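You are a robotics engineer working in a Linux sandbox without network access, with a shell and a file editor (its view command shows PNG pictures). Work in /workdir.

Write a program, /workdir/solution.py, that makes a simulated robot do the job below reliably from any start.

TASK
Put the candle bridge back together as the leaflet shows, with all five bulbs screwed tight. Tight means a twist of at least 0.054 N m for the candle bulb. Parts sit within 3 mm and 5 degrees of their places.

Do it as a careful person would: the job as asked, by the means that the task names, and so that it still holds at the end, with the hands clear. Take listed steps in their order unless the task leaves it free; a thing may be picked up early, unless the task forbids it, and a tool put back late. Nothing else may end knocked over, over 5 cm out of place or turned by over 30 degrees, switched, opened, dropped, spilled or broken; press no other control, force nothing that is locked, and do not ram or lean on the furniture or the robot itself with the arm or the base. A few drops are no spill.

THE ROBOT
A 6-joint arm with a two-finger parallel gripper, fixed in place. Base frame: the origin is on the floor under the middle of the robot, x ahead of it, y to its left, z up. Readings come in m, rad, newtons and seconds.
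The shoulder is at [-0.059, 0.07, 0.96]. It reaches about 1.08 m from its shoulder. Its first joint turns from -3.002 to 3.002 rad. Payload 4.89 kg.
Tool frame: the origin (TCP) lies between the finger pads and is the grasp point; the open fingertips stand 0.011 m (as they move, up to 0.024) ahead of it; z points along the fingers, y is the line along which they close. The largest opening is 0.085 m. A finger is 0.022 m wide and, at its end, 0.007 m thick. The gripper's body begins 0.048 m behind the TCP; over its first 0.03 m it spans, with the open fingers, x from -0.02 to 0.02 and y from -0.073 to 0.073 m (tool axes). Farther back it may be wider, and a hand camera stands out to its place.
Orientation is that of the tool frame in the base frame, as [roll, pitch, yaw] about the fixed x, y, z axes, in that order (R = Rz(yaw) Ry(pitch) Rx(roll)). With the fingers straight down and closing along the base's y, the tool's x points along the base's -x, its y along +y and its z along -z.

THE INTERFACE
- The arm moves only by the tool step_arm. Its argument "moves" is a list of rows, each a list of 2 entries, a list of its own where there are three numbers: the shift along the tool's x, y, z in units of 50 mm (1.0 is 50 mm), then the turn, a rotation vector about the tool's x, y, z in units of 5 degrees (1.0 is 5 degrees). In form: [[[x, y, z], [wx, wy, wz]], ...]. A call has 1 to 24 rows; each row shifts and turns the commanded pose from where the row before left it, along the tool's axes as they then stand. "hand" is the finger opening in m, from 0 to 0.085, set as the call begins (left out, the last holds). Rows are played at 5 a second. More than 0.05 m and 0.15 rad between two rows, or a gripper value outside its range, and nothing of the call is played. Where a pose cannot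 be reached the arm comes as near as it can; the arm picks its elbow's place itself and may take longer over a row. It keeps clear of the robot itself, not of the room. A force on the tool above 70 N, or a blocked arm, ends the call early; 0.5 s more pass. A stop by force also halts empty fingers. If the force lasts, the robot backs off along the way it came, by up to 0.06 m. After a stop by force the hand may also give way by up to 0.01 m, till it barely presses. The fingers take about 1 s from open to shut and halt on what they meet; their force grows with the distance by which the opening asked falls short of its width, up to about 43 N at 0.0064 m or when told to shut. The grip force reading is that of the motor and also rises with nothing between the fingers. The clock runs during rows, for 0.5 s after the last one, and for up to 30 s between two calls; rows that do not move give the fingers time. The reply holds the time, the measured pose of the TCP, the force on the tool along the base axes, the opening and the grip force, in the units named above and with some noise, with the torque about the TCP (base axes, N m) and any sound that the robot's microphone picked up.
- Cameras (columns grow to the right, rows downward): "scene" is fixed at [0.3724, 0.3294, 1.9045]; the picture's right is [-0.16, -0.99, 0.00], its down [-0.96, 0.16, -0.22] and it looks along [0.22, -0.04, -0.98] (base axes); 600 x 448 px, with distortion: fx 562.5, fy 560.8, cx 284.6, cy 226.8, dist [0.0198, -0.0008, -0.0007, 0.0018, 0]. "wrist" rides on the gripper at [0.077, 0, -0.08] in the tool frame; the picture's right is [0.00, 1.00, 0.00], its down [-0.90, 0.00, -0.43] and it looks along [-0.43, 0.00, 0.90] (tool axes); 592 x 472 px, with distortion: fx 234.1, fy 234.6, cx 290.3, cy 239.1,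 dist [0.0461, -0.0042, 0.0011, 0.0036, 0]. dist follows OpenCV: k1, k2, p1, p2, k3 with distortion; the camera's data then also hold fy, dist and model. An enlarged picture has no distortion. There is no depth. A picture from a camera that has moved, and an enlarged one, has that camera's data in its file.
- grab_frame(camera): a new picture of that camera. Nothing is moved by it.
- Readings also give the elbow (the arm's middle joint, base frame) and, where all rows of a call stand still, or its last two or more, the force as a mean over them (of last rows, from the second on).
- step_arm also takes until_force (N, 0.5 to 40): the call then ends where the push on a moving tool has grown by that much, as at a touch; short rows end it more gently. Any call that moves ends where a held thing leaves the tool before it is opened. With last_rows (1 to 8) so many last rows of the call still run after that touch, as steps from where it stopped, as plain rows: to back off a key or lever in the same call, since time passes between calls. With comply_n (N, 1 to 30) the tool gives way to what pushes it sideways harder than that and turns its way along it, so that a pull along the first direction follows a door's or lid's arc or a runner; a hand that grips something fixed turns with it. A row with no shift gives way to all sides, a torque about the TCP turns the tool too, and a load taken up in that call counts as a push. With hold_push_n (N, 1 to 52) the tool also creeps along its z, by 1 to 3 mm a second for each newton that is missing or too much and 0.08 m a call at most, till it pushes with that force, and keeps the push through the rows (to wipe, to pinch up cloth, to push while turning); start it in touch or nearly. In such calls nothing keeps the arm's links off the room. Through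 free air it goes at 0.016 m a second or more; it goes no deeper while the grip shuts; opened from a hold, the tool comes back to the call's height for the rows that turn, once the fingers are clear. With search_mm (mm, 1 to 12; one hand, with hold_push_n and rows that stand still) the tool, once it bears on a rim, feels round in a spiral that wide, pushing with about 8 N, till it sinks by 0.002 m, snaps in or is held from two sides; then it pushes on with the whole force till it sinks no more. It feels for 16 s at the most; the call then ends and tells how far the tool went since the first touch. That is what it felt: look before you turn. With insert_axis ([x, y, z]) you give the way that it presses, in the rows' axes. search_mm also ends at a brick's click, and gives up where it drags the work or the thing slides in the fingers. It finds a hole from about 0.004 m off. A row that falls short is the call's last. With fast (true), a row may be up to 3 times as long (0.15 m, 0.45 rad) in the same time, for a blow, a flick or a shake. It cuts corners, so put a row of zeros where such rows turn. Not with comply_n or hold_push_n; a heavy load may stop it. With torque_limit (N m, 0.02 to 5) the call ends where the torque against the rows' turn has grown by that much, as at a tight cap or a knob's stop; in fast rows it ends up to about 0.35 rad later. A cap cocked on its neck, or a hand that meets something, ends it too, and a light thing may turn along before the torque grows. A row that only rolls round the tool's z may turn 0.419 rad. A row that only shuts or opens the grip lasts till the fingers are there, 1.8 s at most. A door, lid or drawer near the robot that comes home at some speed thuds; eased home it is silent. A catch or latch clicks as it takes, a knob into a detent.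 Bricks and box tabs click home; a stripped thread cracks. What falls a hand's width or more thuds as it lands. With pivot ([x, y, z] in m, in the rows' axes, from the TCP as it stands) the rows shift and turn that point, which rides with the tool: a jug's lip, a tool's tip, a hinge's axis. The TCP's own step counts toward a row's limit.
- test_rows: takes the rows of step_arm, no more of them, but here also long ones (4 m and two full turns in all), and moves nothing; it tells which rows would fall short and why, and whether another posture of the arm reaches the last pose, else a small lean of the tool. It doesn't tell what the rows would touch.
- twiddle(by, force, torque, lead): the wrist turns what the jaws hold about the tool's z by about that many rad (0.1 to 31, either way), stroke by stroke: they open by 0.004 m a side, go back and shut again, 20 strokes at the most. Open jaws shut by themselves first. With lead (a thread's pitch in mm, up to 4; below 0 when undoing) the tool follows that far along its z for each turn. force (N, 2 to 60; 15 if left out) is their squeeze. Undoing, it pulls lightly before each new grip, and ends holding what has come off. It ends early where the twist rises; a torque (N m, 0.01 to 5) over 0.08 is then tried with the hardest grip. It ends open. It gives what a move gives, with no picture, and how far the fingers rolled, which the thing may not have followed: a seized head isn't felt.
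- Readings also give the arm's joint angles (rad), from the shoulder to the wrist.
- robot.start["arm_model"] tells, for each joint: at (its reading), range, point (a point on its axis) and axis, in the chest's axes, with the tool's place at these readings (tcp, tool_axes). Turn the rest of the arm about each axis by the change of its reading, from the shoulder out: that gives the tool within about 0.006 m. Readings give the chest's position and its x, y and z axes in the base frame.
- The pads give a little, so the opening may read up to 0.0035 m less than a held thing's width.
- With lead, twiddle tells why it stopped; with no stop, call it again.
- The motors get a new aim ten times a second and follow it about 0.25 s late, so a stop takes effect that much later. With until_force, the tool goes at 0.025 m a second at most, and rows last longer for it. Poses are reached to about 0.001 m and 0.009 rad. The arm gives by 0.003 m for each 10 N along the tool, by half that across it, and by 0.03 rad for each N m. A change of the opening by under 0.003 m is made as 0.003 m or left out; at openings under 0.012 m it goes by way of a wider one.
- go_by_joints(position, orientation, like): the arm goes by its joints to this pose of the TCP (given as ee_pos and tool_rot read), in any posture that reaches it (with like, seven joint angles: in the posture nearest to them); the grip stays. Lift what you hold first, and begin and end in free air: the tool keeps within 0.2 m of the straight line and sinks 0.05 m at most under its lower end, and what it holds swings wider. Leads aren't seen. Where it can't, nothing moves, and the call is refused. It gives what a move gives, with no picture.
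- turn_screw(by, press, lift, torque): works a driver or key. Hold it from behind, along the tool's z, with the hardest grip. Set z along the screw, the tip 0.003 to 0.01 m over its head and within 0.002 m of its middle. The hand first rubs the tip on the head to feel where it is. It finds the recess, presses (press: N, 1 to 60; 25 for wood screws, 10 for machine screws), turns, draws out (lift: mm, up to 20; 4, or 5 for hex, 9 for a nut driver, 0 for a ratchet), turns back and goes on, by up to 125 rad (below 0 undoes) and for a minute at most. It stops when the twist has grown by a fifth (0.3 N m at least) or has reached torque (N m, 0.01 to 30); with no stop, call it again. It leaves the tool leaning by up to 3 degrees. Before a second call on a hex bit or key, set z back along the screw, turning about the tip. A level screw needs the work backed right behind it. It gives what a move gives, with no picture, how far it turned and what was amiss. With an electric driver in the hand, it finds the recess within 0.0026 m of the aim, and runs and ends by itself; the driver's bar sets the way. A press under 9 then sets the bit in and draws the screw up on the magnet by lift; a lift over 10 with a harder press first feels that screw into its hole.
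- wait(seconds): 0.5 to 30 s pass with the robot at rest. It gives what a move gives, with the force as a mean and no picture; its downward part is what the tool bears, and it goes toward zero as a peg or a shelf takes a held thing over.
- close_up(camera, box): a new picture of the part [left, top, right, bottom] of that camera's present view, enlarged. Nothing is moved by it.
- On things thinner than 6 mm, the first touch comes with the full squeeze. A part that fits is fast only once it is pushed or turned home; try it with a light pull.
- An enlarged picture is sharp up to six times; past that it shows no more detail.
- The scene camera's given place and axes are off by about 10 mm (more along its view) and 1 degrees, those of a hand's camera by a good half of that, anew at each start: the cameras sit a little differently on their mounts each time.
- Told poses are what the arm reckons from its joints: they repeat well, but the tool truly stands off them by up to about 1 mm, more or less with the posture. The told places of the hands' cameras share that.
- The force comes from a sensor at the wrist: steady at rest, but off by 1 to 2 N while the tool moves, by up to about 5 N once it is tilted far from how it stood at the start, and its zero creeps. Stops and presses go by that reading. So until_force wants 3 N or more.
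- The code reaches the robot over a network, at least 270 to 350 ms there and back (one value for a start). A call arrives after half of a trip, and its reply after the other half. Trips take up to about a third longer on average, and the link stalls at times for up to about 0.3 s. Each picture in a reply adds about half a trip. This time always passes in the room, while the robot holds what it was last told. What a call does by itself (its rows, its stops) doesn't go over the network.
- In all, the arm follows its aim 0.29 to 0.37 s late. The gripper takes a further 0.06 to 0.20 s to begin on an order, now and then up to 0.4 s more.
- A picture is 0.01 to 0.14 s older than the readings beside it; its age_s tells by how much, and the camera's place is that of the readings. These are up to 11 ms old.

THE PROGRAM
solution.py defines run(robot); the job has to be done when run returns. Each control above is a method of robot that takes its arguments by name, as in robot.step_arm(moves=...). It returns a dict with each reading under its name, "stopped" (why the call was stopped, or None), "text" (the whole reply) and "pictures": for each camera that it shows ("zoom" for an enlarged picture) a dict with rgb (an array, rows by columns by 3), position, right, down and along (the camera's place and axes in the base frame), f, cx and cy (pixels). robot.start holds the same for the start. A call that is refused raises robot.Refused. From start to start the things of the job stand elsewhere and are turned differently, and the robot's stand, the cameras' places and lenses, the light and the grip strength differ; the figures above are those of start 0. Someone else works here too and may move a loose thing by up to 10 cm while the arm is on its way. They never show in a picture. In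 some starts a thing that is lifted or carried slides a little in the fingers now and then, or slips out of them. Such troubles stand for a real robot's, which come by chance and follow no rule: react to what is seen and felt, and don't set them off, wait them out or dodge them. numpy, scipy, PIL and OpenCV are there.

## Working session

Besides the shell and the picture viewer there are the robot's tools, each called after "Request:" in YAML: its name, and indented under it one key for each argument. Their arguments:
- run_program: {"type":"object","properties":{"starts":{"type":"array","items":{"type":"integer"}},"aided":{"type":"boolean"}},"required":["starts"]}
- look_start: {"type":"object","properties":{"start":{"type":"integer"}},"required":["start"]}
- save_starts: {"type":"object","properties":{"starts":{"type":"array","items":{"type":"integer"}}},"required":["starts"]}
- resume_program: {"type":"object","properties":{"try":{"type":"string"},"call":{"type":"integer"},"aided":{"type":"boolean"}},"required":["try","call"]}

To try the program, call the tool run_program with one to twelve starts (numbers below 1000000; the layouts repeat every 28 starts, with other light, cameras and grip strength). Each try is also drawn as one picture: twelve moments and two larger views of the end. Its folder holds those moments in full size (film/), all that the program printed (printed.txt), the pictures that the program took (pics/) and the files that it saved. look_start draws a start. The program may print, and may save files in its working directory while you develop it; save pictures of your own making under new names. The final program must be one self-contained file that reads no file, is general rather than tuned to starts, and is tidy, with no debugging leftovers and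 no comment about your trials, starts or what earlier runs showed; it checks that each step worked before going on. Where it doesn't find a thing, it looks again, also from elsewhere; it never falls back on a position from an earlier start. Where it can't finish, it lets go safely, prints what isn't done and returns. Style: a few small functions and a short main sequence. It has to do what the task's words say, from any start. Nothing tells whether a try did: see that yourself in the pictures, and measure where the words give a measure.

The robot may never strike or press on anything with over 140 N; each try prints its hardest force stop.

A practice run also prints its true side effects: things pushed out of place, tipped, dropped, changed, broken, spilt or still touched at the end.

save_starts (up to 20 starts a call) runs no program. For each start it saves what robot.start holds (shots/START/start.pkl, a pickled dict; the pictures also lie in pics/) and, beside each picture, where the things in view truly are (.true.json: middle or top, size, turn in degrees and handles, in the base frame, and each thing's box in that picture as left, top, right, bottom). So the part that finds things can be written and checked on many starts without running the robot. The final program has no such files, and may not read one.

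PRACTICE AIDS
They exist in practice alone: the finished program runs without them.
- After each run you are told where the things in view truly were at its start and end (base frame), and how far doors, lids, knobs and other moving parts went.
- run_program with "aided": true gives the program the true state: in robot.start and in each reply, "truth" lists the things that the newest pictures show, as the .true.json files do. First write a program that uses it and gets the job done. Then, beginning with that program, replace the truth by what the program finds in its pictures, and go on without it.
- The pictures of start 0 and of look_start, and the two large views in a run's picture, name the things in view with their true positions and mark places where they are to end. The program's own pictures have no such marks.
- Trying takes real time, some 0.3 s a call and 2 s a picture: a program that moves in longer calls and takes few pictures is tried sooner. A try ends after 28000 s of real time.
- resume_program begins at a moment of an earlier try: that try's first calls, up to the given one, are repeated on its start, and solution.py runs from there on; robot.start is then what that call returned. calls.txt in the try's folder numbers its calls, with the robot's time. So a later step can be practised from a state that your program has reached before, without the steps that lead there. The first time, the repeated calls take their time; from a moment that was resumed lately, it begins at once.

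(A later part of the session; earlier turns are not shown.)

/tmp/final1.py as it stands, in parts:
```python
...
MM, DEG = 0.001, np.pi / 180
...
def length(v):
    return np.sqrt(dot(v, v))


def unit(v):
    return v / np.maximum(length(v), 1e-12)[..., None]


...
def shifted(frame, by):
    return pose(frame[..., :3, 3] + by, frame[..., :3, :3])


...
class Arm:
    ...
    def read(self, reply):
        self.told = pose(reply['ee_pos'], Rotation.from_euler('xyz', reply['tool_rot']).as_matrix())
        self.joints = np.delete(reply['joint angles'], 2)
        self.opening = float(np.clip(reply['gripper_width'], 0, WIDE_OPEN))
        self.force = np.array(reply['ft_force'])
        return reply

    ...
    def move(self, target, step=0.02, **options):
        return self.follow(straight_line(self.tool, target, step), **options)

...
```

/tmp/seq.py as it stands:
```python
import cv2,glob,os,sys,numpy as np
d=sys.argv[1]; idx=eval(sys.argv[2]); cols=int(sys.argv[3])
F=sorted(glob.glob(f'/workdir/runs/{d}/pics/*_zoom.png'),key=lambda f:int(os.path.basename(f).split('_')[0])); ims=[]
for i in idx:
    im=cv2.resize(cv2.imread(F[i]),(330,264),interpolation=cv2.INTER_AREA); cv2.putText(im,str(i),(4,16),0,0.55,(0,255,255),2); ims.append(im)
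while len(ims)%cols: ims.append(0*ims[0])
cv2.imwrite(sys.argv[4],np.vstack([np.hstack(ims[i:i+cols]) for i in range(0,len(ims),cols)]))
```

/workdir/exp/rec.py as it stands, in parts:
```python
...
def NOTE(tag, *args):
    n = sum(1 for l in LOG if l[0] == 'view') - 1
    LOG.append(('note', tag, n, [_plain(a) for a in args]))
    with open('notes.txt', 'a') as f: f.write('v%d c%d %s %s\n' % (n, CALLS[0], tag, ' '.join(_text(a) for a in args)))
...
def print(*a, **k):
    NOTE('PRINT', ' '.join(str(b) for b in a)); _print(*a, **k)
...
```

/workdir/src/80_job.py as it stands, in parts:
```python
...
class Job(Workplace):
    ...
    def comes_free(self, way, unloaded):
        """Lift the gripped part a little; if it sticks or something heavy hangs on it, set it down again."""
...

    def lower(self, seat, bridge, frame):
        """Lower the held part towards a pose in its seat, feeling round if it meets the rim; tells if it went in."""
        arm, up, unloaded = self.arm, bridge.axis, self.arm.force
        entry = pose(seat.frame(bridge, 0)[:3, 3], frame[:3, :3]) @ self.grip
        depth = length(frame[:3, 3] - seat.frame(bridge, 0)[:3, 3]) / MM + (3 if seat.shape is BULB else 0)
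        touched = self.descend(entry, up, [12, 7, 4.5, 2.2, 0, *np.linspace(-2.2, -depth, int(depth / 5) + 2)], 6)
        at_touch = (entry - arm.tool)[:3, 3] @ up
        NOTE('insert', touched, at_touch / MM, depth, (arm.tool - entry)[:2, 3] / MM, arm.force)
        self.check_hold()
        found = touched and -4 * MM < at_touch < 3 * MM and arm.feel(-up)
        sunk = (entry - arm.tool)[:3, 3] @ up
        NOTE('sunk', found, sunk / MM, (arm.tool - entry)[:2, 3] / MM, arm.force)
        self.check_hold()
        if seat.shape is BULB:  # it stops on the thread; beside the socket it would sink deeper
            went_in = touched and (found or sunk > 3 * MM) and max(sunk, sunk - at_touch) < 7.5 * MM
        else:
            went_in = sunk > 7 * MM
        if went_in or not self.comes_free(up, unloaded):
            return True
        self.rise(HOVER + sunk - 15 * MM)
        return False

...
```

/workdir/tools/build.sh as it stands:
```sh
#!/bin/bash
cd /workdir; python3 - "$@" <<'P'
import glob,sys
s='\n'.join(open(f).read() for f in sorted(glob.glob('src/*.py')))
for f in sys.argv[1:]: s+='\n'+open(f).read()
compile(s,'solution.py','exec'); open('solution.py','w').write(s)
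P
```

```bash
cd /workdir && python3 - <<'P'
import cv2,numpy as np
a=[cv2.resize(cv2.imread(p),(592,472)) for p in ['runs/054_start1017/pics/302_zoom.png','runs/055_start1017/pics/303_zoom.png']]
cv2.imwrite('/tmp/a.png',np.hstack(a))
P
python3 - <<'P'
import glob,re
rows=[]
for f in sorted(glob.glob('/workdir/runs/04[129]_*/notes.txt')+glob.glob('/workdir/runs/05[03]_*/notes.txt')):
    L=open(f).read().splitlines()
    for i,l in enumerate(L):
        if ' insert ' in l and ' 8.00 (' in l:
            nxt=L[i+1:i+9]
            felt=[x for x in nxt[:2] if ' felt ' in x]
            res=[x for x in nxt[:3] if ' feel ' in x or ' sunk ' in x]
            sits=[x for x in nxt if ' sits ' in x]
            m=re.search(r'(-?\d+\.\d+) 8\.00',l)
            rows.append((f.split('/')[3],float(m.group(1)),felt[0].split(' felt ')[1][:30] if felt else '-',res[0].split(' ',2)[2] if res else '',sits[0].split('sits')[1][:90] if sits else ''))
print(len(rows), 'bulb insertions;', sum(r[2]!='-' for r in rows),'with a search')
for r in rows:
    if r[2]!='-': print(*r,sep=' | ')
import numpy as np
print(np.percentile([r[1] for r in rows],[0,5,10,25,50,75,100]))
P
```

```text
220 bulb insertions; 23 with a search
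041_start108 | 3.32 | None | feel False 3.92 (-4.04 -2.26) (3.80 4.10 8.50) |  <bulb [694 270 896] t0> 0.98 (0.56 0.25 5.55) 0.32
041_start58 | 1.51 | stopped in row 1: it sank and  | feel True 4.42 (-2.68 -0.11) (-0.10 -0.90 1.60) |  <bulb [724 317 871] t1> 1.01 (0.57 -0.19 6.02) 1.46
041_start58 | 2.1 | stopped in row 1: it sank and  | feel True 4.47 (-0.17 -3.23) (-0.70 -2.30 -0.50) |  <bulb [716  34 870] t1> 0.87 (-0.18 -0.37 6.00) 1.14
041_start89 | 3.33 | stopped in row 1: it sank and  | feel True 3.43 (-0.57 -0.51) (-1.50 -1.10 2.90) |  <bulb [723 258 924] t1> 1.03 (0.45 0.21 6.40) 0.73
042_start107 | 1.16 | stopped in row 1: it sank and  | feel True 10.86 (-1.42 -0.46) (0.10 2.00 0.60) |  <tree [573 368 786] t0> 0.89 (-0.05 -0.59 0.89) 0.12
042_start96 | 1.69 | stopped in row 1: it sank and  | feel True 4.18 (-2.27 0.53) (-1.30 -0.20 -1.60) |  <bulb [651  40 870] t1> 0.85 (0.33 0.48 5.79) 0.93
049_start206 | 1.55 | None | feel False 4.17 (-6.65 -3.49) (5.00 -5.40 6.10) |  <bulb [746 169 870] t1> 0.99 (-0.15 1.17 6.28) 0.91
049_start260 | 2.17 | stopped in row 1: it sank and  | feel True 4.47 (-0.38 0.54) (2.70 1.40 5.90) |  <bulb [629 246 896] t4> 0.89 (-1.53 1.13 5.76) 3.56
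049_start277 | 1.58 | stopped in row 1: it sank and  | feel True 4.08 (-0.23 -1.70) (-3.50 -3.10 2.80) |  <bulb [584 139 870] t0> 0.91 (-0.11 0.65 5.79) 0.36
049_start289 | 1.55 | stopped in row 1: it sank and  | feel True 3.86 (-1.37 -2.19) (1.40 -1.50 3.50) |  <bulb [635 139 870] t1> 0.72 (-0.06 -0.46 5.81) 1.43
049_start289 | 0.92 | None | feel False 12.06 (-4.66 -1.26) (5.80 -7.70 7.80) |  <tree [571 382 786] t0> 0.98 (1.38 -0.03 -0.13) 0.59
049_start289 | 0.23 | stopped in row 1: it sank and  | feel True 12.62 (1.45 -0.91) (-1.80 -0.60 -0.20) |  <tree [573 172 785] t0> 1.01 (1.35 -0.70 -0.21) 0.94
049_start292 | 2.02 | stopped in row 1: it sank and  | feel True 4.52 (-1.01 0.93) (-3.30 -0.50 -0.50) |  <bulb [653  41 870] t1> 0.92 (-0.54 1.15 5.89) 0.75
049_start298 | 1.03 | stopped in row 1: it sank and  | feel True 11.83 (0.30 0.46) (-0.80 0.40 0.20) |  <tree [628 383 786] t0> 0.80 (0.21 -0.07 0.34) 0.30
050_start225 | 2.19 | stopped in row 1: it sank and  | feel True 4.28 (-0.08 0.44) (1.80 0.00 0.10) |  <bulb [617 180 896] t0> 0.89 (-0.35 0.23 6.59) 0.41
050_start230 | 0.35 | stopped in row 1: it sank and  | feel True 5.15 (-0.02 -1.24) (0.10 -2.00 -0.60) |  <bulb [789  92 869] t2> 1.08 (0.18 1.69 6.13) 2.31
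050_start237 | 2.42 | None | feel False 4.12 (3.54 -0.91) (2.90 4.80 7.00) |  <bulb [750 385 869] t1> 0.76 (1.09 -0.43 5.62) 0.92
050_start237 | 2.8 | None | feel False 4.12 (0.37 -6.28) (7.50 7.10 5.40) |  <bulb [748 170 897] t2> 1.01 (0.94 0.43 6.25) 2.41
050_start237 | 0.89 | stopped in row 1: it sank and  | feel True 3.58 (-1.55 -2.20) (0.30 4.60 2.10) |  <bulb [748 238 924] t3> 0.94 (1.13 0.60 6.29) 2.62
050_start240 | 2.73 | stopped in row 1: it sank and  | feel True 4.24 (-0.14 0.74) (-4.10 2.90 0.70) |  <bulb [691 265 869] t1> 0.74 (0.69 0.21 5.68) 1.19
050_start244 | 2.34 | stopped in row 1: it sank and  | feel True 4.84 (1.15 -2.32) (-1.40 -0.40 -0.40) |  <bulb [370 613 870] t1> 1.10 (-0.66 0.21 6.12) 0.91
053_start1017 | 1.52 | stopped in row 1: it sank and  | sunk True 4.23 (-0.89 -0.75) (-0.80 -0.80 0.00) |  <bulb [636 139 869] t1> 1.02 (0.40 0.19 6.16) 0.82
053_start1017 | 1.8 | stopped in row 1: it sank and  | sunk True 3.80 (-0.36 -1.05) (-0.10 -0.90 0.90) |  <bulb [633 279 923] t1> 0.82 (-0.25 -0.50 5.79) 0.97
[0.23   1.6845 3.177  3.7375 4.275  4.64   8.76  ]
```

View /tmp/a.png

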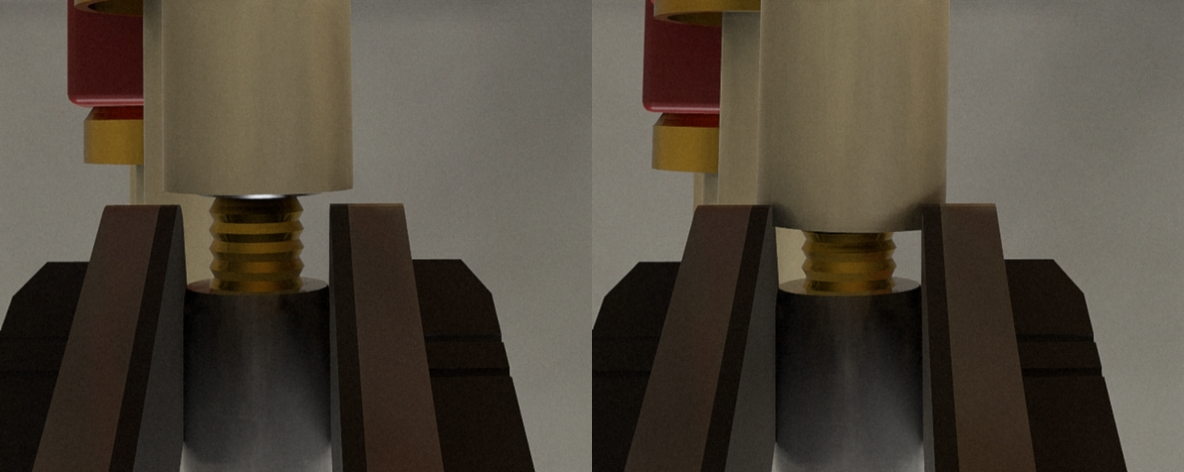

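```bash
cd /workdir && sed -n 250,266p runs/052_start1017/calls.txt | cut -c1-300; cat runs/055_start1017/solution.py; sed -n 120,203p src/30_arm.py; sed -n 286,312p src/80_job.py; grep -n "LET_GO" src/*.py | head
```

```text
250 799.3 s step_arm
251 803.6 s step_arm
252 809.3 s step_arm
253 809.6 s close_up
254 810.1 s close_up
255 813.1 s step_arm
256 831.2 s step_arm
257 833.5 s step_arm
258 837.7 s step_arm
259 838.0 s close_up
260 842.2 s step_arm
261 842.6 s close_up
262 846.3 s step_arm
263 846.7 s close_up
264 851.0 s step_arm
265 851.3 s close_up
266 854.5 s step_arm
def run(robot):
    print(robot.start['text'])
    print([ (t.get('name'), t) for t in robot.start.get('truth', []) if 'bulb' in str(t.get('name'))])
    r = robot.close_up(camera='wrist', box=[230, 230, 350, 326])
    r = robot.grab_frame(camera='wrist')
    r = robot.grab_frame(camera='scene')
    print([t for t in r.get('truth', []) if 'bulb' in str(t.get('name')) or 'bridge' in str(t.get('name'))])
def joint_line(start, end):
    """Postures along a straight line in joint space, close enough together to be played as rows."""
    count = max(1, int(np.abs(end - start).max() / 0.14))
    while True:
        joints = np.linspace(start, end, count + 1)
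        tools = tool_at(joints)
        excess = max(length(np.diff(tools[:, :3, 3], axis=0)).max() / 0.044,
                     length(turn_between(tools[:-1], tools[1:])).max() / 0.135)
        if excess <= 1:
            return joints[1:]
        count = int(np.ceil(count * excess))


def straight_line(start, end, step):
    """Tool poses from one pose (left out) to another."""
    rotation, shift = turn_between(start, end), end[:3, 3] - start[:3, 3]
    count = max(1, int(np.ceil(max(length(shift), 0.33 * length(rotation)) / step)))
    shares = np.arange(1, count + 1)[:, None] / count
    return pose(start[:3, 3] + shares * shift, start[:3, :3] @ turn(shares * rotation))


def eased(start, tools):
    """The tool poses, ending in two short steps, which the arm follows more exactly than a long one."""
    last = np.diff(np.concatenate([start[None], tools])[-2:, :3, 3], axis=0)[0]
    if length(last) < 6.6 * MM:
        return tools
    return np.concatenate([tools[:-1], shifted(tools[-1], np.array([-4.4, -2.2, 0])[:, None] * MM * unit(last))])


# ---------------------------------------------------------------- talking to the robot

STILL = [[0, 0, 0], [0, 0, 0]]


class Arm:
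    """The robot's controls, and its latest readings."""

    def __init__(self, robot):
        self.robot, self.calibration = robot, Calibration()
        self.read(robot.start)
        self.lens = robot.start['pictures']['wrist']
        self.camera_on_tool = inverse(self.told) @ camera_pose(self.lens)

    @property
    def tool(self):
        return with_joint_errors(self.told, self.calibration.joint_errors)

    def read(self, reply):
        self.told = pose(reply['ee_pos'], Rotation.from_euler('xyz', reply['tool_rot']).as_matrix())
        self.joints = np.delete(reply['joint angles'], 2)
        self.opening = float(np.clip(reply['gripper_width'], 0, WIDE_OPEN))
        self.force = np.array(reply['ft_force'])
        return reply

    def ask(self, control, **arguments):
        try:
            return getattr(self.robot, control)(**arguments)
        except self.robot.Refused as refusal:
            raise Trouble(f'{control} was refused: {refusal}') from refusal

    def do(self, control, **arguments):
        return self.read(self.ask(control, **arguments))

    def follow(self, tools, **options):
        """Move through tool poses. Returns why the arm stopped early, or None."""
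        tools = with_joint_errors(tools, -self.calibration.joint_errors)
        tools = eased(self.told, np.concatenate([straight_line(self.told, tools[0], 0.045), tools[1:]]))
        while len(tools):
            chain, tools = np.concatenate([self.told[None], tools[:22]]), tools[22:]
            shifts = (inverse(chain[:-1]) @ chain[1:])[:, :3, 3] / 0.05
            turns = turn_between(chain[:-1], chain[1:]) / (5 * DEG)
            reply = self.do('step_arm', moves=np.stack([shifts, turns], 1).tolist() + [STILL, STILL], **options)
            if reply['stopped']:
                return reply['stopped']
            if length((self.told - chain[-1])[:3, 3]) > 5 * MM or length(turn_between(self.told, chain[-1])) > 0.04:
                return 'the arm fell short'
        return None

    def move(self, target, step=0.02, **options):
        return self.follow(straight_line(self.tool, target, step), **options)

    def set_opening(self, opening):
        self.do('step_arm', moves=[STILL], hand=float(np.clip(opening, 0, WIDE_OPEN)))

    def easiest(self, seat):
        """The loose part that seems easiest to take for a seat."""
        parts = sorted((part for part in self.loose if part.shape is seat.shape), key=self.crowding)
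        if not parts:
            raise Astray(f'no {seat.shape.name} is in view')
        for plan in lambda part: self.grasp_for_seat(part, seat), self.grasp_to_move, self.drag_for, self.sweep_for:
            for part in parts if len(parts) > 1 else ():
                if plan(part):
                    return part
        return parts[0]

    # ---- taking and moving parts

    def rise(self, height, way=UP):
        stopped = self.arm.move(shifted(self.arm.tool, height * way), 0.015, until_force=20)
        if stopped:
            raise Trouble(stopped)

    def descend(self, tool, way, heights, force):
        """Come in along a way to a tool pose, through these heights (mm) over it; stop at a touch."""
        return self.arm.follow(shifted(tool, np.array(heights)[:, None] * MM * way), until_force=force)

    def comes_free(self, way, unloaded):
        """Lift the gripped part a little; if it sticks or something heavy hangs on it, set it down again."""
        start = self.arm.tool
        stuck = self.descend(start, way, [1.5, 3, 6, 10, 15], 15) or self.arm.force[2] < unloaded[2] - 2
        NOTE('free', stuck, self.arm.force - unloaded)
src/75_grasp.py:7:LIFT, HOVER, RETREAT, LET_GO = 80 * MM, 22 * MM, 55 * MM, 8 * MM
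src/75_grasp.py:148:        low = room_for_hand(tools[some], width + LET_GO, things, 3 * MM)
src/75_grasp.py:150:        room = room_above(at, 0 * at[:, 0, :3] + UP, np.linspace(rise / 7, rise, 7), width + LET_GO, things, 6 * MM)
src/75_grasp.py:207:    drops = np.maximum(lowest - lowest_of_hand(attitudes @ grip, width + LET_GO) + 1.5 * MM, 0)
src/80_job.py:354:        self.arm.set_opening(self.arm.opening + LET_GO)
src/80_job.py:588:                self.arm.set_opening(self.arm.opening + LET_GO)
```

```bash
cd /workdir && cat > solution.py <<'P'
STILL = [[0, 0, 0], [0, 0, 0]]
def show(tag, r):
    print(tag, r['t'], r['ee_pos'], r['tool_rot'], r['ft_force'], r['ft_torque'], r['gripper_width'], r['stopped'])
def truth(robot):
    robot.close_up(camera='wrist', box=[230, 230, 350, 326])
    r = robot.grab_frame(camera='scene')
    print([(t['name'], t['centre'], t['tilt']) for t in r.get('truth', []) if 'bulb' in str(t.get('name')) or 'bridge' in str(t.get('name'))])
def run(robot):
    show('start', dict(robot.start, stopped=None))
    truth(robot)
    r = robot.step_arm(moves=[STILL], hand=0.0232)
    show('open', r)
    truth(robot)
    r = robot.wait(seconds=2)
    show('wait', r)
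    truth(robot)
P
```

```text
(no output)
```

Request:
resume_program:
  try: "052_start1017"
  call: 256
  aided: true

```text
start 1017: the program ran to its end; ended at 839 s after 8 calls; force stops 0; side effects: none; picture: runs/056_start1017/film.png
truly, at the start (base frame, m): candle bridge middle [0.605, 0.28, 0.821], turned -90.0 degrees; drip ring middle [0.388, 0.523, 0.746], turned 93.0 degrees; candle sleeve middle [0.571, 0.697, 0.77], turned 32.0 degrees; drip ring middle [0.77, 0.606, 0.746], turned -170.0 degrees; candle sleeve middle [0.583, 0.599, 0.782], turned 126.0 degrees; drip ring middle [0.707, 0.329, 0.746], turned 145.0 degrees; candle sleeve middle [0.729, 0.472, 0.77], turned -57.0 degrees; drip ring middle [0.635, 0.584, 0.758], turned 115.0 degrees; candle sleeve middle [0.382, 0.451, 0.77], turned -26.0 degrees; drip ring middle [0.467, 0.281, 0.746], turned -72.0 degrees; candle sleeve middle [0.504, 0.458, 0.749], turned 4.0 degrees; fir tree middle [0.783, 0.042, 0.755], turned -91.0 degrees; toadstool middle [0.483, 0.172, 0.768], turned -103.0 degrees; fir tree middle [0.637, -0.117, 0.764], turned 40.0 degrees; candle bulb middle [0.702, 0.18, 0.748], turned -129.0 degrees; candle bulb middle [0.488, 0.239, 0.748], turned -94.0 degrees
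truly, at the end (base frame, m): candle bridge middle [0.602, 0.281, 0.821], turned -90.0 degrees; drip ring middle [0.633, 0.351, 0.818], turned 167.0 degrees; candle sleeve middle [0.632, 0.351, 0.846], turned 31.0 degrees; drip ring middle [0.633, 0.421, 0.791], turned -137.0 degrees; candle sleeve middle [0.632, 0.212, 0.846], turned 130.0 degrees; drip ring middle [0.633, 0.141, 0.791], turned 80.0 degrees; candle sleeve middle [0.633, 0.421, 0.819], turned -62.0 degrees; drip ring middle [0.633, 0.281, 0.845], turned 115.0 degrees; candle sleeve middle [0.632, 0.141, 0.819], turned -35.0 degrees; drip ring middle [0.632, 0.212, 0.818], turned -70.0 degrees; candle sleeve middle [0.632, 0.281, 0.873], turned 14.0 degrees; fir tree middle [0.783, 0.042, 0.755], turned -91.0 degrees; toadstool middle [0.483, 0.172, 0.768], turned -103.0 degrees; fir tree middle [0.637, -0.117, 0.764], turned 40.0 degrees; candle bulb middle [0.702, 0.18, 0.748], turned -129.0 degrees; candle bulb middle [0.633, 0.421, 0.864], turned 91.0 degrees
start 831.2 [0.6402, 0.1205, 0.8662] [3.123, 1.077, -1.391] [-4.6, -9.1, 7.2] [0.04, 0.16, 0.2] 0.0152 None
[('candle bridge', [0.605, 0.281, 0.823], 2), ('candle bulb', [0.702, 0.18, 0.748], 90), ('candle bulb', [0.637, 0.421, 0.865], 2)]
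open 834.5 [0.6393, 0.1198, 0.866] [3.119, 1.077, -1.393] [0.6, 1.6, -0.9] [-0.01, 0.08, 0.16] 0.0237 None
[('candle bridge', [0.602, 0.281, 0.821], 0), ('candle bulb', [0.702, 0.18, 0.748], 90), ('candle bulb', [0.633, 0.421, 0.864], 0)]
wait 838.3 [0.6393, 0.1198, 0.866] [3.119, 1.077, -1.393] [0.8, 1.4, -0.9] [-0.01, 0.1, 0.17] 0.0237 None
[('candle bridge', [0.602, 0.281, 0.821], 0), ('candle bulb', [0.702, 0.18, 0.748], 90), ('candle bulb', [0.633, 0.421, 0.864], 0)]
```

```bash
cd /workdir && ls runs/056_start1017/pics; python3 - <<'P'
import cv2,numpy as np,glob
a=[cv2.resize(cv2.imread(p),(450,360)) for p in sorted(glob.glob('runs/056_start1017/pics/*_zoom.png'))[-3:]]
cv2.imwrite('/tmp/a.png',np.hstack(a))
P
```

```text
303_zoom.json
303_zoom.png
304_scene.json
304_scene.png
306_zoom.json
306_zoom.png
307_scene.json
307_scene.png
309_zoom.json
309_zoom.png
310_scene.json
310_scene.png
```

View /tmp/a.png

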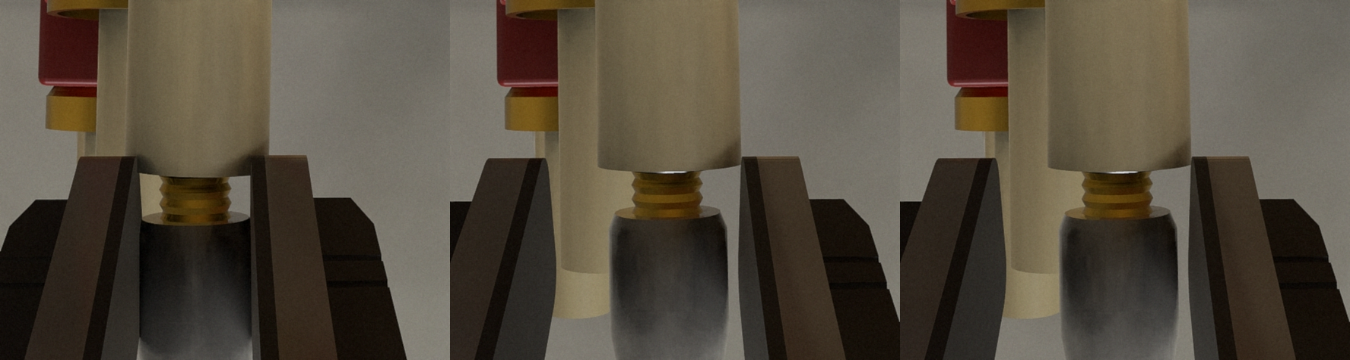

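```bash
cd /workdir && cat > solution.py <<'P'
import numpy as np
from scipy.spatial.transform import Rotation
STILL = [[0, 0, 0], [0, 0, 0]]
def show(tag, r):
    print(tag, r['t'], r['ee_pos'], r['tool_rot'], r['ft_force'], r['ft_torque'], r['gripper_width'], r['stopped'], r.get('sound'))
def run(robot):
    r = robot.start
    show('start', dict(r, stopped=None))
    robot.close_up(camera='wrist', box=[200, 200, 380, 344])
    for k in range(5):
        up = Rotation.from_euler('xyz', r['tool_rot']).as_matrix()[2]
        r = robot.step_arm(moves=[[(up * 0.008 / 0.05).tolist(), [0, 0, 0]], STILL], until_force=20)
        show('up', r)
        robot.close_up(camera='wrist', box=[200, 200, 380, 344])
P
python3 - <<'P'
import glob,os,cv2,numpy as np,json
d='/workdir/runs/052_start1017'
print(sorted(os.listdir(d)))
print(open(d+'/printed.txt').read())
F=sorted(glob.glob(d+'/pics/*_zoom.png'),key=lambda f:int(os.path.basename(f).split('_')[0]))
print([os.path.basename(f)[:3] for f in F][85:110])
calls=[l.split() for l in open(d+'/calls.txt')]
k=[c[0] for c in calls if c[-1]=='close_up']
print(k.index('259'))
P
```

```text
['calls.txt', 'film', 'film.png', 'pics', 'printed.txt', 'solution.py']
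looking again: a board is not in view
candle bulb at +140 mm: the candle bulb is not in its seat
the candle bridge is together and its bulbs are tight

['285', '287', '289', '291', '297', '298', '304', '306', '308', '310', '312', '315', '317', '319', '321', '323', '325', '326', '328', '330', '332', '334', '338', '345', '346']
91
```

Request:
resume_program:
  try: "052_start1017"
  call: 257
  aided: true

```text
start 1017: the program ran to its end; ended at 844 s after 11 calls; force stops 0; side effects: none; picture: runs/057_start1017/film.png
truly, at the start (base frame, m): candle bridge middle [0.605, 0.28, 0.821], turned -90.0 degrees; drip ring middle [0.388, 0.523, 0.746], turned 93.0 degrees; candle sleeve middle [0.571, 0.697, 0.77], turned 32.0 degrees; drip ring middle [0.77, 0.606, 0.746], turned -170.0 degrees; candle sleeve middle [0.583, 0.599, 0.782], turned 126.0 degrees; drip ring middle [0.707, 0.329, 0.746], turned 145.0 degrees; candle sleeve middle [0.729, 0.472, 0.77], turned -57.0 degrees; drip ring middle [0.635, 0.584, 0.758], turned 115.0 degrees; candle sleeve middle [0.382, 0.451, 0.77], turned -26.0 degrees; drip ring middle [0.467, 0.281, 0.746], turned -72.0 degrees; candle sleeve middle [0.504, 0.458, 0.749], turned 4.0 degrees; fir tree middle [0.783, 0.042, 0.755], turned -91.0 degrees; toadstool middle [0.483, 0.172, 0.768], turned -103.0 degrees; fir tree middle [0.637, -0.117, 0.764], turned 40.0 degrees; candle bulb middle [0.702, 0.18, 0.748], turned -129.0 degrees; candle bulb middle [0.488, 0.239, 0.748], turned -94.0 degrees
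truly, at the end (base frame, m): candle bridge middle [0.602, 0.281, 0.821], turned -90.0 degrees; drip ring middle [0.633, 0.351, 0.818], turned 167.0 degrees; candle sleeve middle [0.632, 0.351, 0.846], turned 31.0 degrees; drip ring middle [0.633, 0.421, 0.791], turned -137.0 degrees; candle sleeve middle [0.632, 0.212, 0.846], turned 130.0 degrees; drip ring middle [0.632, 0.141, 0.791], turned 80.0 degrees; candle sleeve middle [0.633, 0.421, 0.819], turned -62.0 degrees; drip ring middle [0.633, 0.281, 0.845], turned 115.0 degrees; candle sleeve middle [0.632, 0.141, 0.819], turned -35.0 degrees; drip ring middle [0.632, 0.211, 0.818], turned -70.0 degrees; candle sleeve middle [0.632, 0.281, 0.873], turned 14.0 degrees; fir tree middle [0.783, 0.042, 0.755], turned -91.0 degrees; toadstool middle [0.483, 0.172, 0.768], turned -103.0 degrees; fir tree middle [0.637, -0.117, 0.764], turned 40.0 degrees; candle bulb middle [0.702, 0.18, 0.748], turned -129.0 degrees; candle bulb middle [0.633, 0.421, 0.864], turned 91.0 degrees
start 833.5 [0.6397, 0.1209, 0.8659] [3.119, 1.077, -1.393] [0.4, 1.4, -0.4] [-0.06, 0.05, 0.14] 0.0237 None None
up 835.5 [0.64, 0.1246, 0.872] [3.133, 1.072, -1.388] [-0.2, 1.0, -1.4] [0.04, 0.08, 0.15] 0.0239 None None
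up 837.7 [0.6404, 0.1256, 0.8797] [3.134, 1.072, -1.388] [-0.2, 1.6, -0.4] [-0.08, 0.01, 0.05] 0.0237 None None
up 839.7 [0.6406, 0.1254, 0.8883] [3.133, 1.072, -1.388] [0.2, 1.2, -0.8] [0.01, 0.05, 0.1] 0.0237 None None
up 841.7 [0.6402, 0.1253, 0.896] [3.133, 1.072, -1.388] [-0.3, 0.8, -1.5] [0.11, 0.03, 0.01] 0.0237 None None
up 843.8 [0.6404, 0.1257, 0.904] [3.133, 1.072, -1.388] [0.8, 1.2, -1.2] [0.07, 0.1, 0.16] 0.0237 None None
```

```bash
cd /workdir && python3 - <<'P'
import cv2,numpy as np,glob
a=[cv2.resize(cv2.imread(p),(400,320)) for p in sorted(glob.glob('runs/057_start1017/pics/*_zoom.png'))[-6:]]
cv2.imwrite('/tmp/a.png',np.vstack([np.hstack(a[:3]),np.hstack(a[3:])]))
P
python3 /tmp/seq.py 052_start1017 "[89,90,91,92,93,94]" 3 /tmp/b.png
```

```text
(no output)
```

View /tmp/a.png

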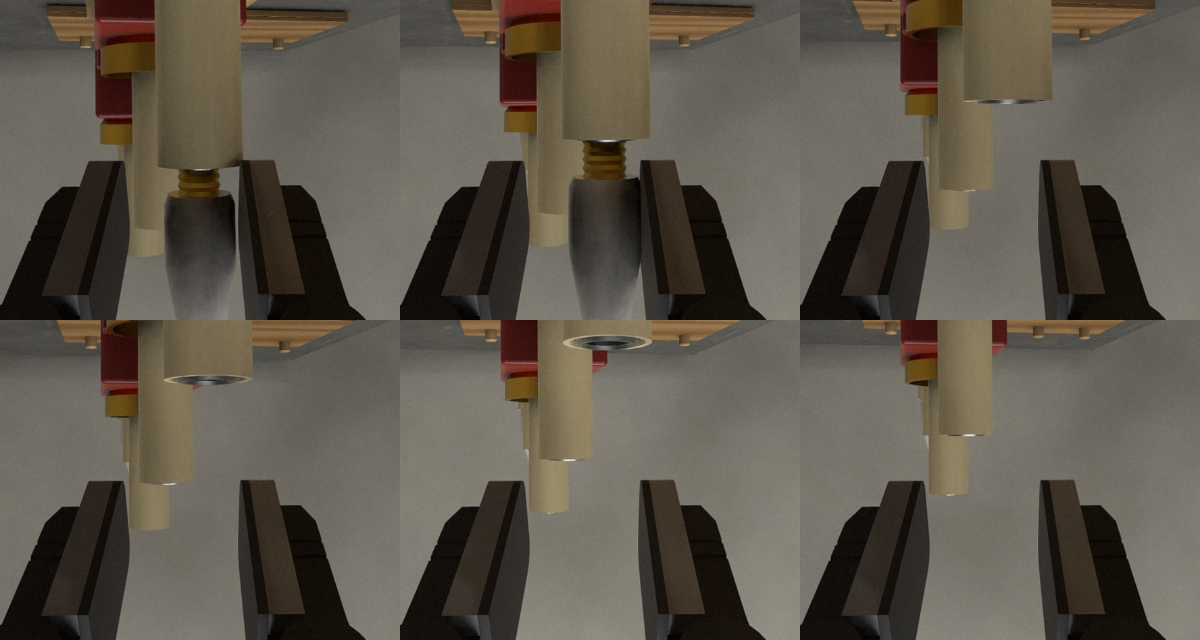

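View /tmp/b.png

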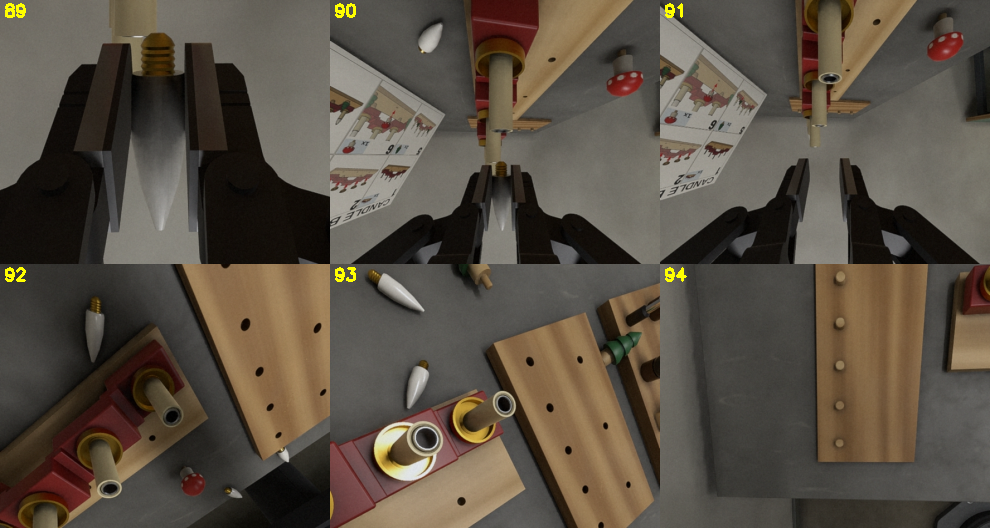

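```bash
cd /workdir && cat > solution.py <<'P'
import numpy as np
from scipy.spatial.transform import Rotation
STILL = [[0, 0, 0], [0, 0, 0]]
def show(tag, r):
    print(tag, r['t'], r['ee_pos'], r['tool_rot'], r['ft_force'], r['ft_torque'], r['gripper_width'], r['stopped'])
def go(robot, r, shift, **k):
    R = Rotation.from_euler('xyz', r['tool_rot']).as_matrix()
    return robot.step_arm(moves=[[(np.array(shift) @ R / 0.05).tolist(), [0, 0, 0]], STILL, STILL], **k)
def run(robot):
    r = robot.start
    show('start', dict(r, stopped=None))
    for _ in range(6):
        push = (np.array(r['ft_force']) - [0.2, 1.2, -0.9]) * [1, 1, 0]
        if np.linalg.norm(push) < 3: break
        r = go(robot, r, 0.0015 * push / np.linalg.norm(push))
        show('ease', r)
    robot.close_up(camera='wrist', box=[200, 200, 380, 344])
    r = robot.step_arm(moves=[STILL], hand=0.0232)
    show('open', r)
    robot.close_up(camera='wrist', box=[200, 200, 380, 344])
    for k in range(4):
        r = go(robot, r, [0, 0, 0.012], until_force=20)
        show('up', r)
        robot.close_up(camera='wrist', box=[200, 200, 380, 344])
P
```

```text
(no output)
```

Request:
resume_program:
  try: "052_start1017"
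  call: 256

```text
start 1017: the program ran to its end; ended at 850 s after 15 calls; force stops 0; side effects: none; picture: runs/058_start1017/film.png
truly, at the start (base frame, m): candle bridge middle [0.605, 0.28, 0.821], turned -90.0 degrees; drip ring middle [0.388, 0.523, 0.746], turned 93.0 degrees; candle sleeve middle [0.571, 0.697, 0.77], turned 32.0 degrees; drip ring middle [0.77, 0.606, 0.746], turned -170.0 degrees; candle sleeve middle [0.583, 0.599, 0.782], turned 126.0 degrees; drip ring middle [0.707, 0.329, 0.746], turned 145.0 degrees; candle sleeve middle [0.729, 0.472, 0.77], turned -57.0 degrees; drip ring middle [0.635, 0.584, 0.758], turned 115.0 degrees; candle sleeve middle [0.382, 0.451, 0.77], turned -26.0 degrees; drip ring middle [0.467, 0.281, 0.746], turned -72.0 degrees; candle sleeve middle [0.504, 0.458, 0.749], turned 4.0 degrees; fir tree middle [0.783, 0.042, 0.755], turned -91.0 degrees; toadstool middle [0.483, 0.172, 0.768], turned -103.0 degrees; fir tree middle [0.637, -0.117, 0.764], turned 40.0 degrees; candle bulb middle [0.702, 0.18, 0.748], turned -129.0 degrees; candle bulb middle [0.488, 0.239, 0.748], turned -94.0 degrees
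truly, at the end (base frame, m): candle bridge middle [0.602, 0.281, 0.821], turned -90.0 degrees; drip ring middle [0.633, 0.351, 0.818], turned 167.0 degrees; candle sleeve middle [0.632, 0.351, 0.846], turned 31.0 degrees; drip ring middle [0.633, 0.421, 0.791], turned -137.0 degrees; candle sleeve middle [0.633, 0.212, 0.846], turned 130.0 degrees; drip ring middle [0.633, 0.142, 0.791], turned 80.0 degrees; candle sleeve middle [0.633, 0.421, 0.819], turned -62.0 degrees; drip ring middle [0.633, 0.281, 0.845], turned 115.0 degrees; candle sleeve middle [0.632, 0.141, 0.819], turned -36.0 degrees; drip ring middle [0.633, 0.212, 0.818], turned -70.0 degrees; candle sleeve middle [0.632, 0.281, 0.873], turned 14.0 degrees; fir tree middle [0.783, 0.042, 0.755], turned -91.0 degrees; toadstool middle [0.483, 0.172, 0.768], turned -103.0 degrees; fir tree middle [0.637, -0.117, 0.764], turned 40.0 degrees; candle bulb middle [0.702, 0.18, 0.748], turned -129.0 degrees; candle bulb middle [0.633, 0.421, 0.864], turned 91.0 degrees
start 831.2 [0.6402, 0.1205, 0.8662] [3.123, 1.077, -1.391] [-4.6, -9.1, 7.2] [0.04, 0.16, 0.2] 0.0152 None
ease 832.8 [0.6396, 0.1207, 0.8662] [3.124, 1.077, -1.391] [-3.7, -5.8, 5.3] [-0.04, 0.15, 0.23] 0.0152 None
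ease 834.5 [0.6386, 0.1207, 0.8658] [3.126, 1.079, -1.389] [-3.9, -2.7, 5.7] [0.0, 0.12, 0.19] 0.0152 None
ease 836.1 [0.6377, 0.1205, 0.8659] [3.128, 1.079, -1.388] [-3.7, -0.6, 5.7] [0.06, 0.09, 0.17] 0.0152 None
ease 837.7 [0.6365, 0.1205, 0.8655] [3.133, 1.079, -1.386] [-0.9, 0.3, 5.9] [0.05, 0.1, 0.21] 0.0152 None
open 840.0 [0.6365, 0.1204, 0.8655] [3.131, 1.077, -1.388] [0.9, 0.9, -0.5] [-0.02, 0.08, 0.2] 0.0237 None
up 842.5 [0.6365, 0.1204, 0.876] [3.131, 1.077, -1.388] [-0.1, 1.3, -0.9] [0.02, 0.02, 0.09] 0.0237 None
up 844.9 [0.6363, 0.1205, 0.8879] [3.131, 1.077, -1.388] [0.8, 1.0, -2.0] [0.17, 0.11, 0.16] 0.0237 None
up 847.3 [0.6361, 0.1204, 0.9002] [3.131, 1.077, -1.388] [0.3, 1.5, -0.9] [-0.01, 0.06, 0.12] 0.0237 None
up 849.7 [0.6363, 0.1203, 0.9121] [3.131, 1.077, -1.388] [0.5, 1.4, -1.6] [0.09, 0.08, 0.12] 0.0237 None
```

```bash
cd /workdir && python3 - <<'P'
import cv2,numpy as np,glob
a=[cv2.resize(cv2.imread(p),(400,320)) for p in sorted(glob.glob('runs/058_start1017/pics/*_zoom.png'))[-6:]]
cv2.imwrite('/tmp/a.png',np.vstack([np.hstack(a[:3]),np.hstack(a[3:])]))
P
```

```text
(no output)
```

View /tmp/a.png

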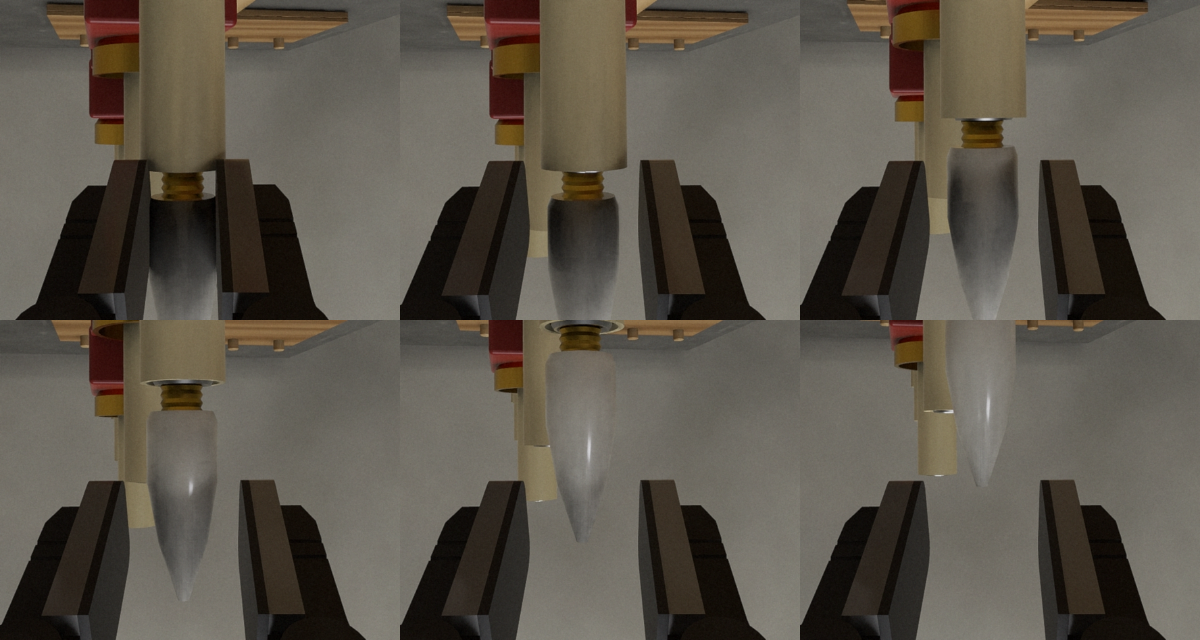

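```bash
cd /workdir && python3 - <<'P'
p='src/80_job.py'; s=open(p).read()
old='''    def lower(self, seat, bridge, frame):
'''
new='''    def give_way(self, unloaded):
        """Follow what pushes the held part sideways, so that the bridge does not spring back when it is let go."""
        for _ in range(6):
            push = (self.arm.force - unloaded) * [1, 1, 0]
            NOTE('push', push)
            if length(push) < 3:
                return
            self.arm.move(shifted(self.arm.tool, 1.5 * MM * unit(push)))

    def lower(self, seat, bridge, frame):
'''
assert s.count(old)==1; s=s.replace(old,new)
old='''        if went_in or not self.comes_free(up, unloaded):
            return True
'''
new='''        if went_in or not self.comes_free(up, unloaded):
            self.give_way(unloaded)
            return True
'''
assert s.count(old)==1; s=s.replace(old,new)
open(p,'w').write(s)
P
tools/build.sh exp/rec.py && sed -i 's/-4 \* MM < at_touch < 3 \* MM and arm.feel/-4 * MM < at_touch < 6 * MM and arm.feel/' solution.py && grep -n "arm.feel" solution.py
```

```text
2014:        found = touched and -4 * MM < at_touch < 6 * MM and arm.feel(-up)
```

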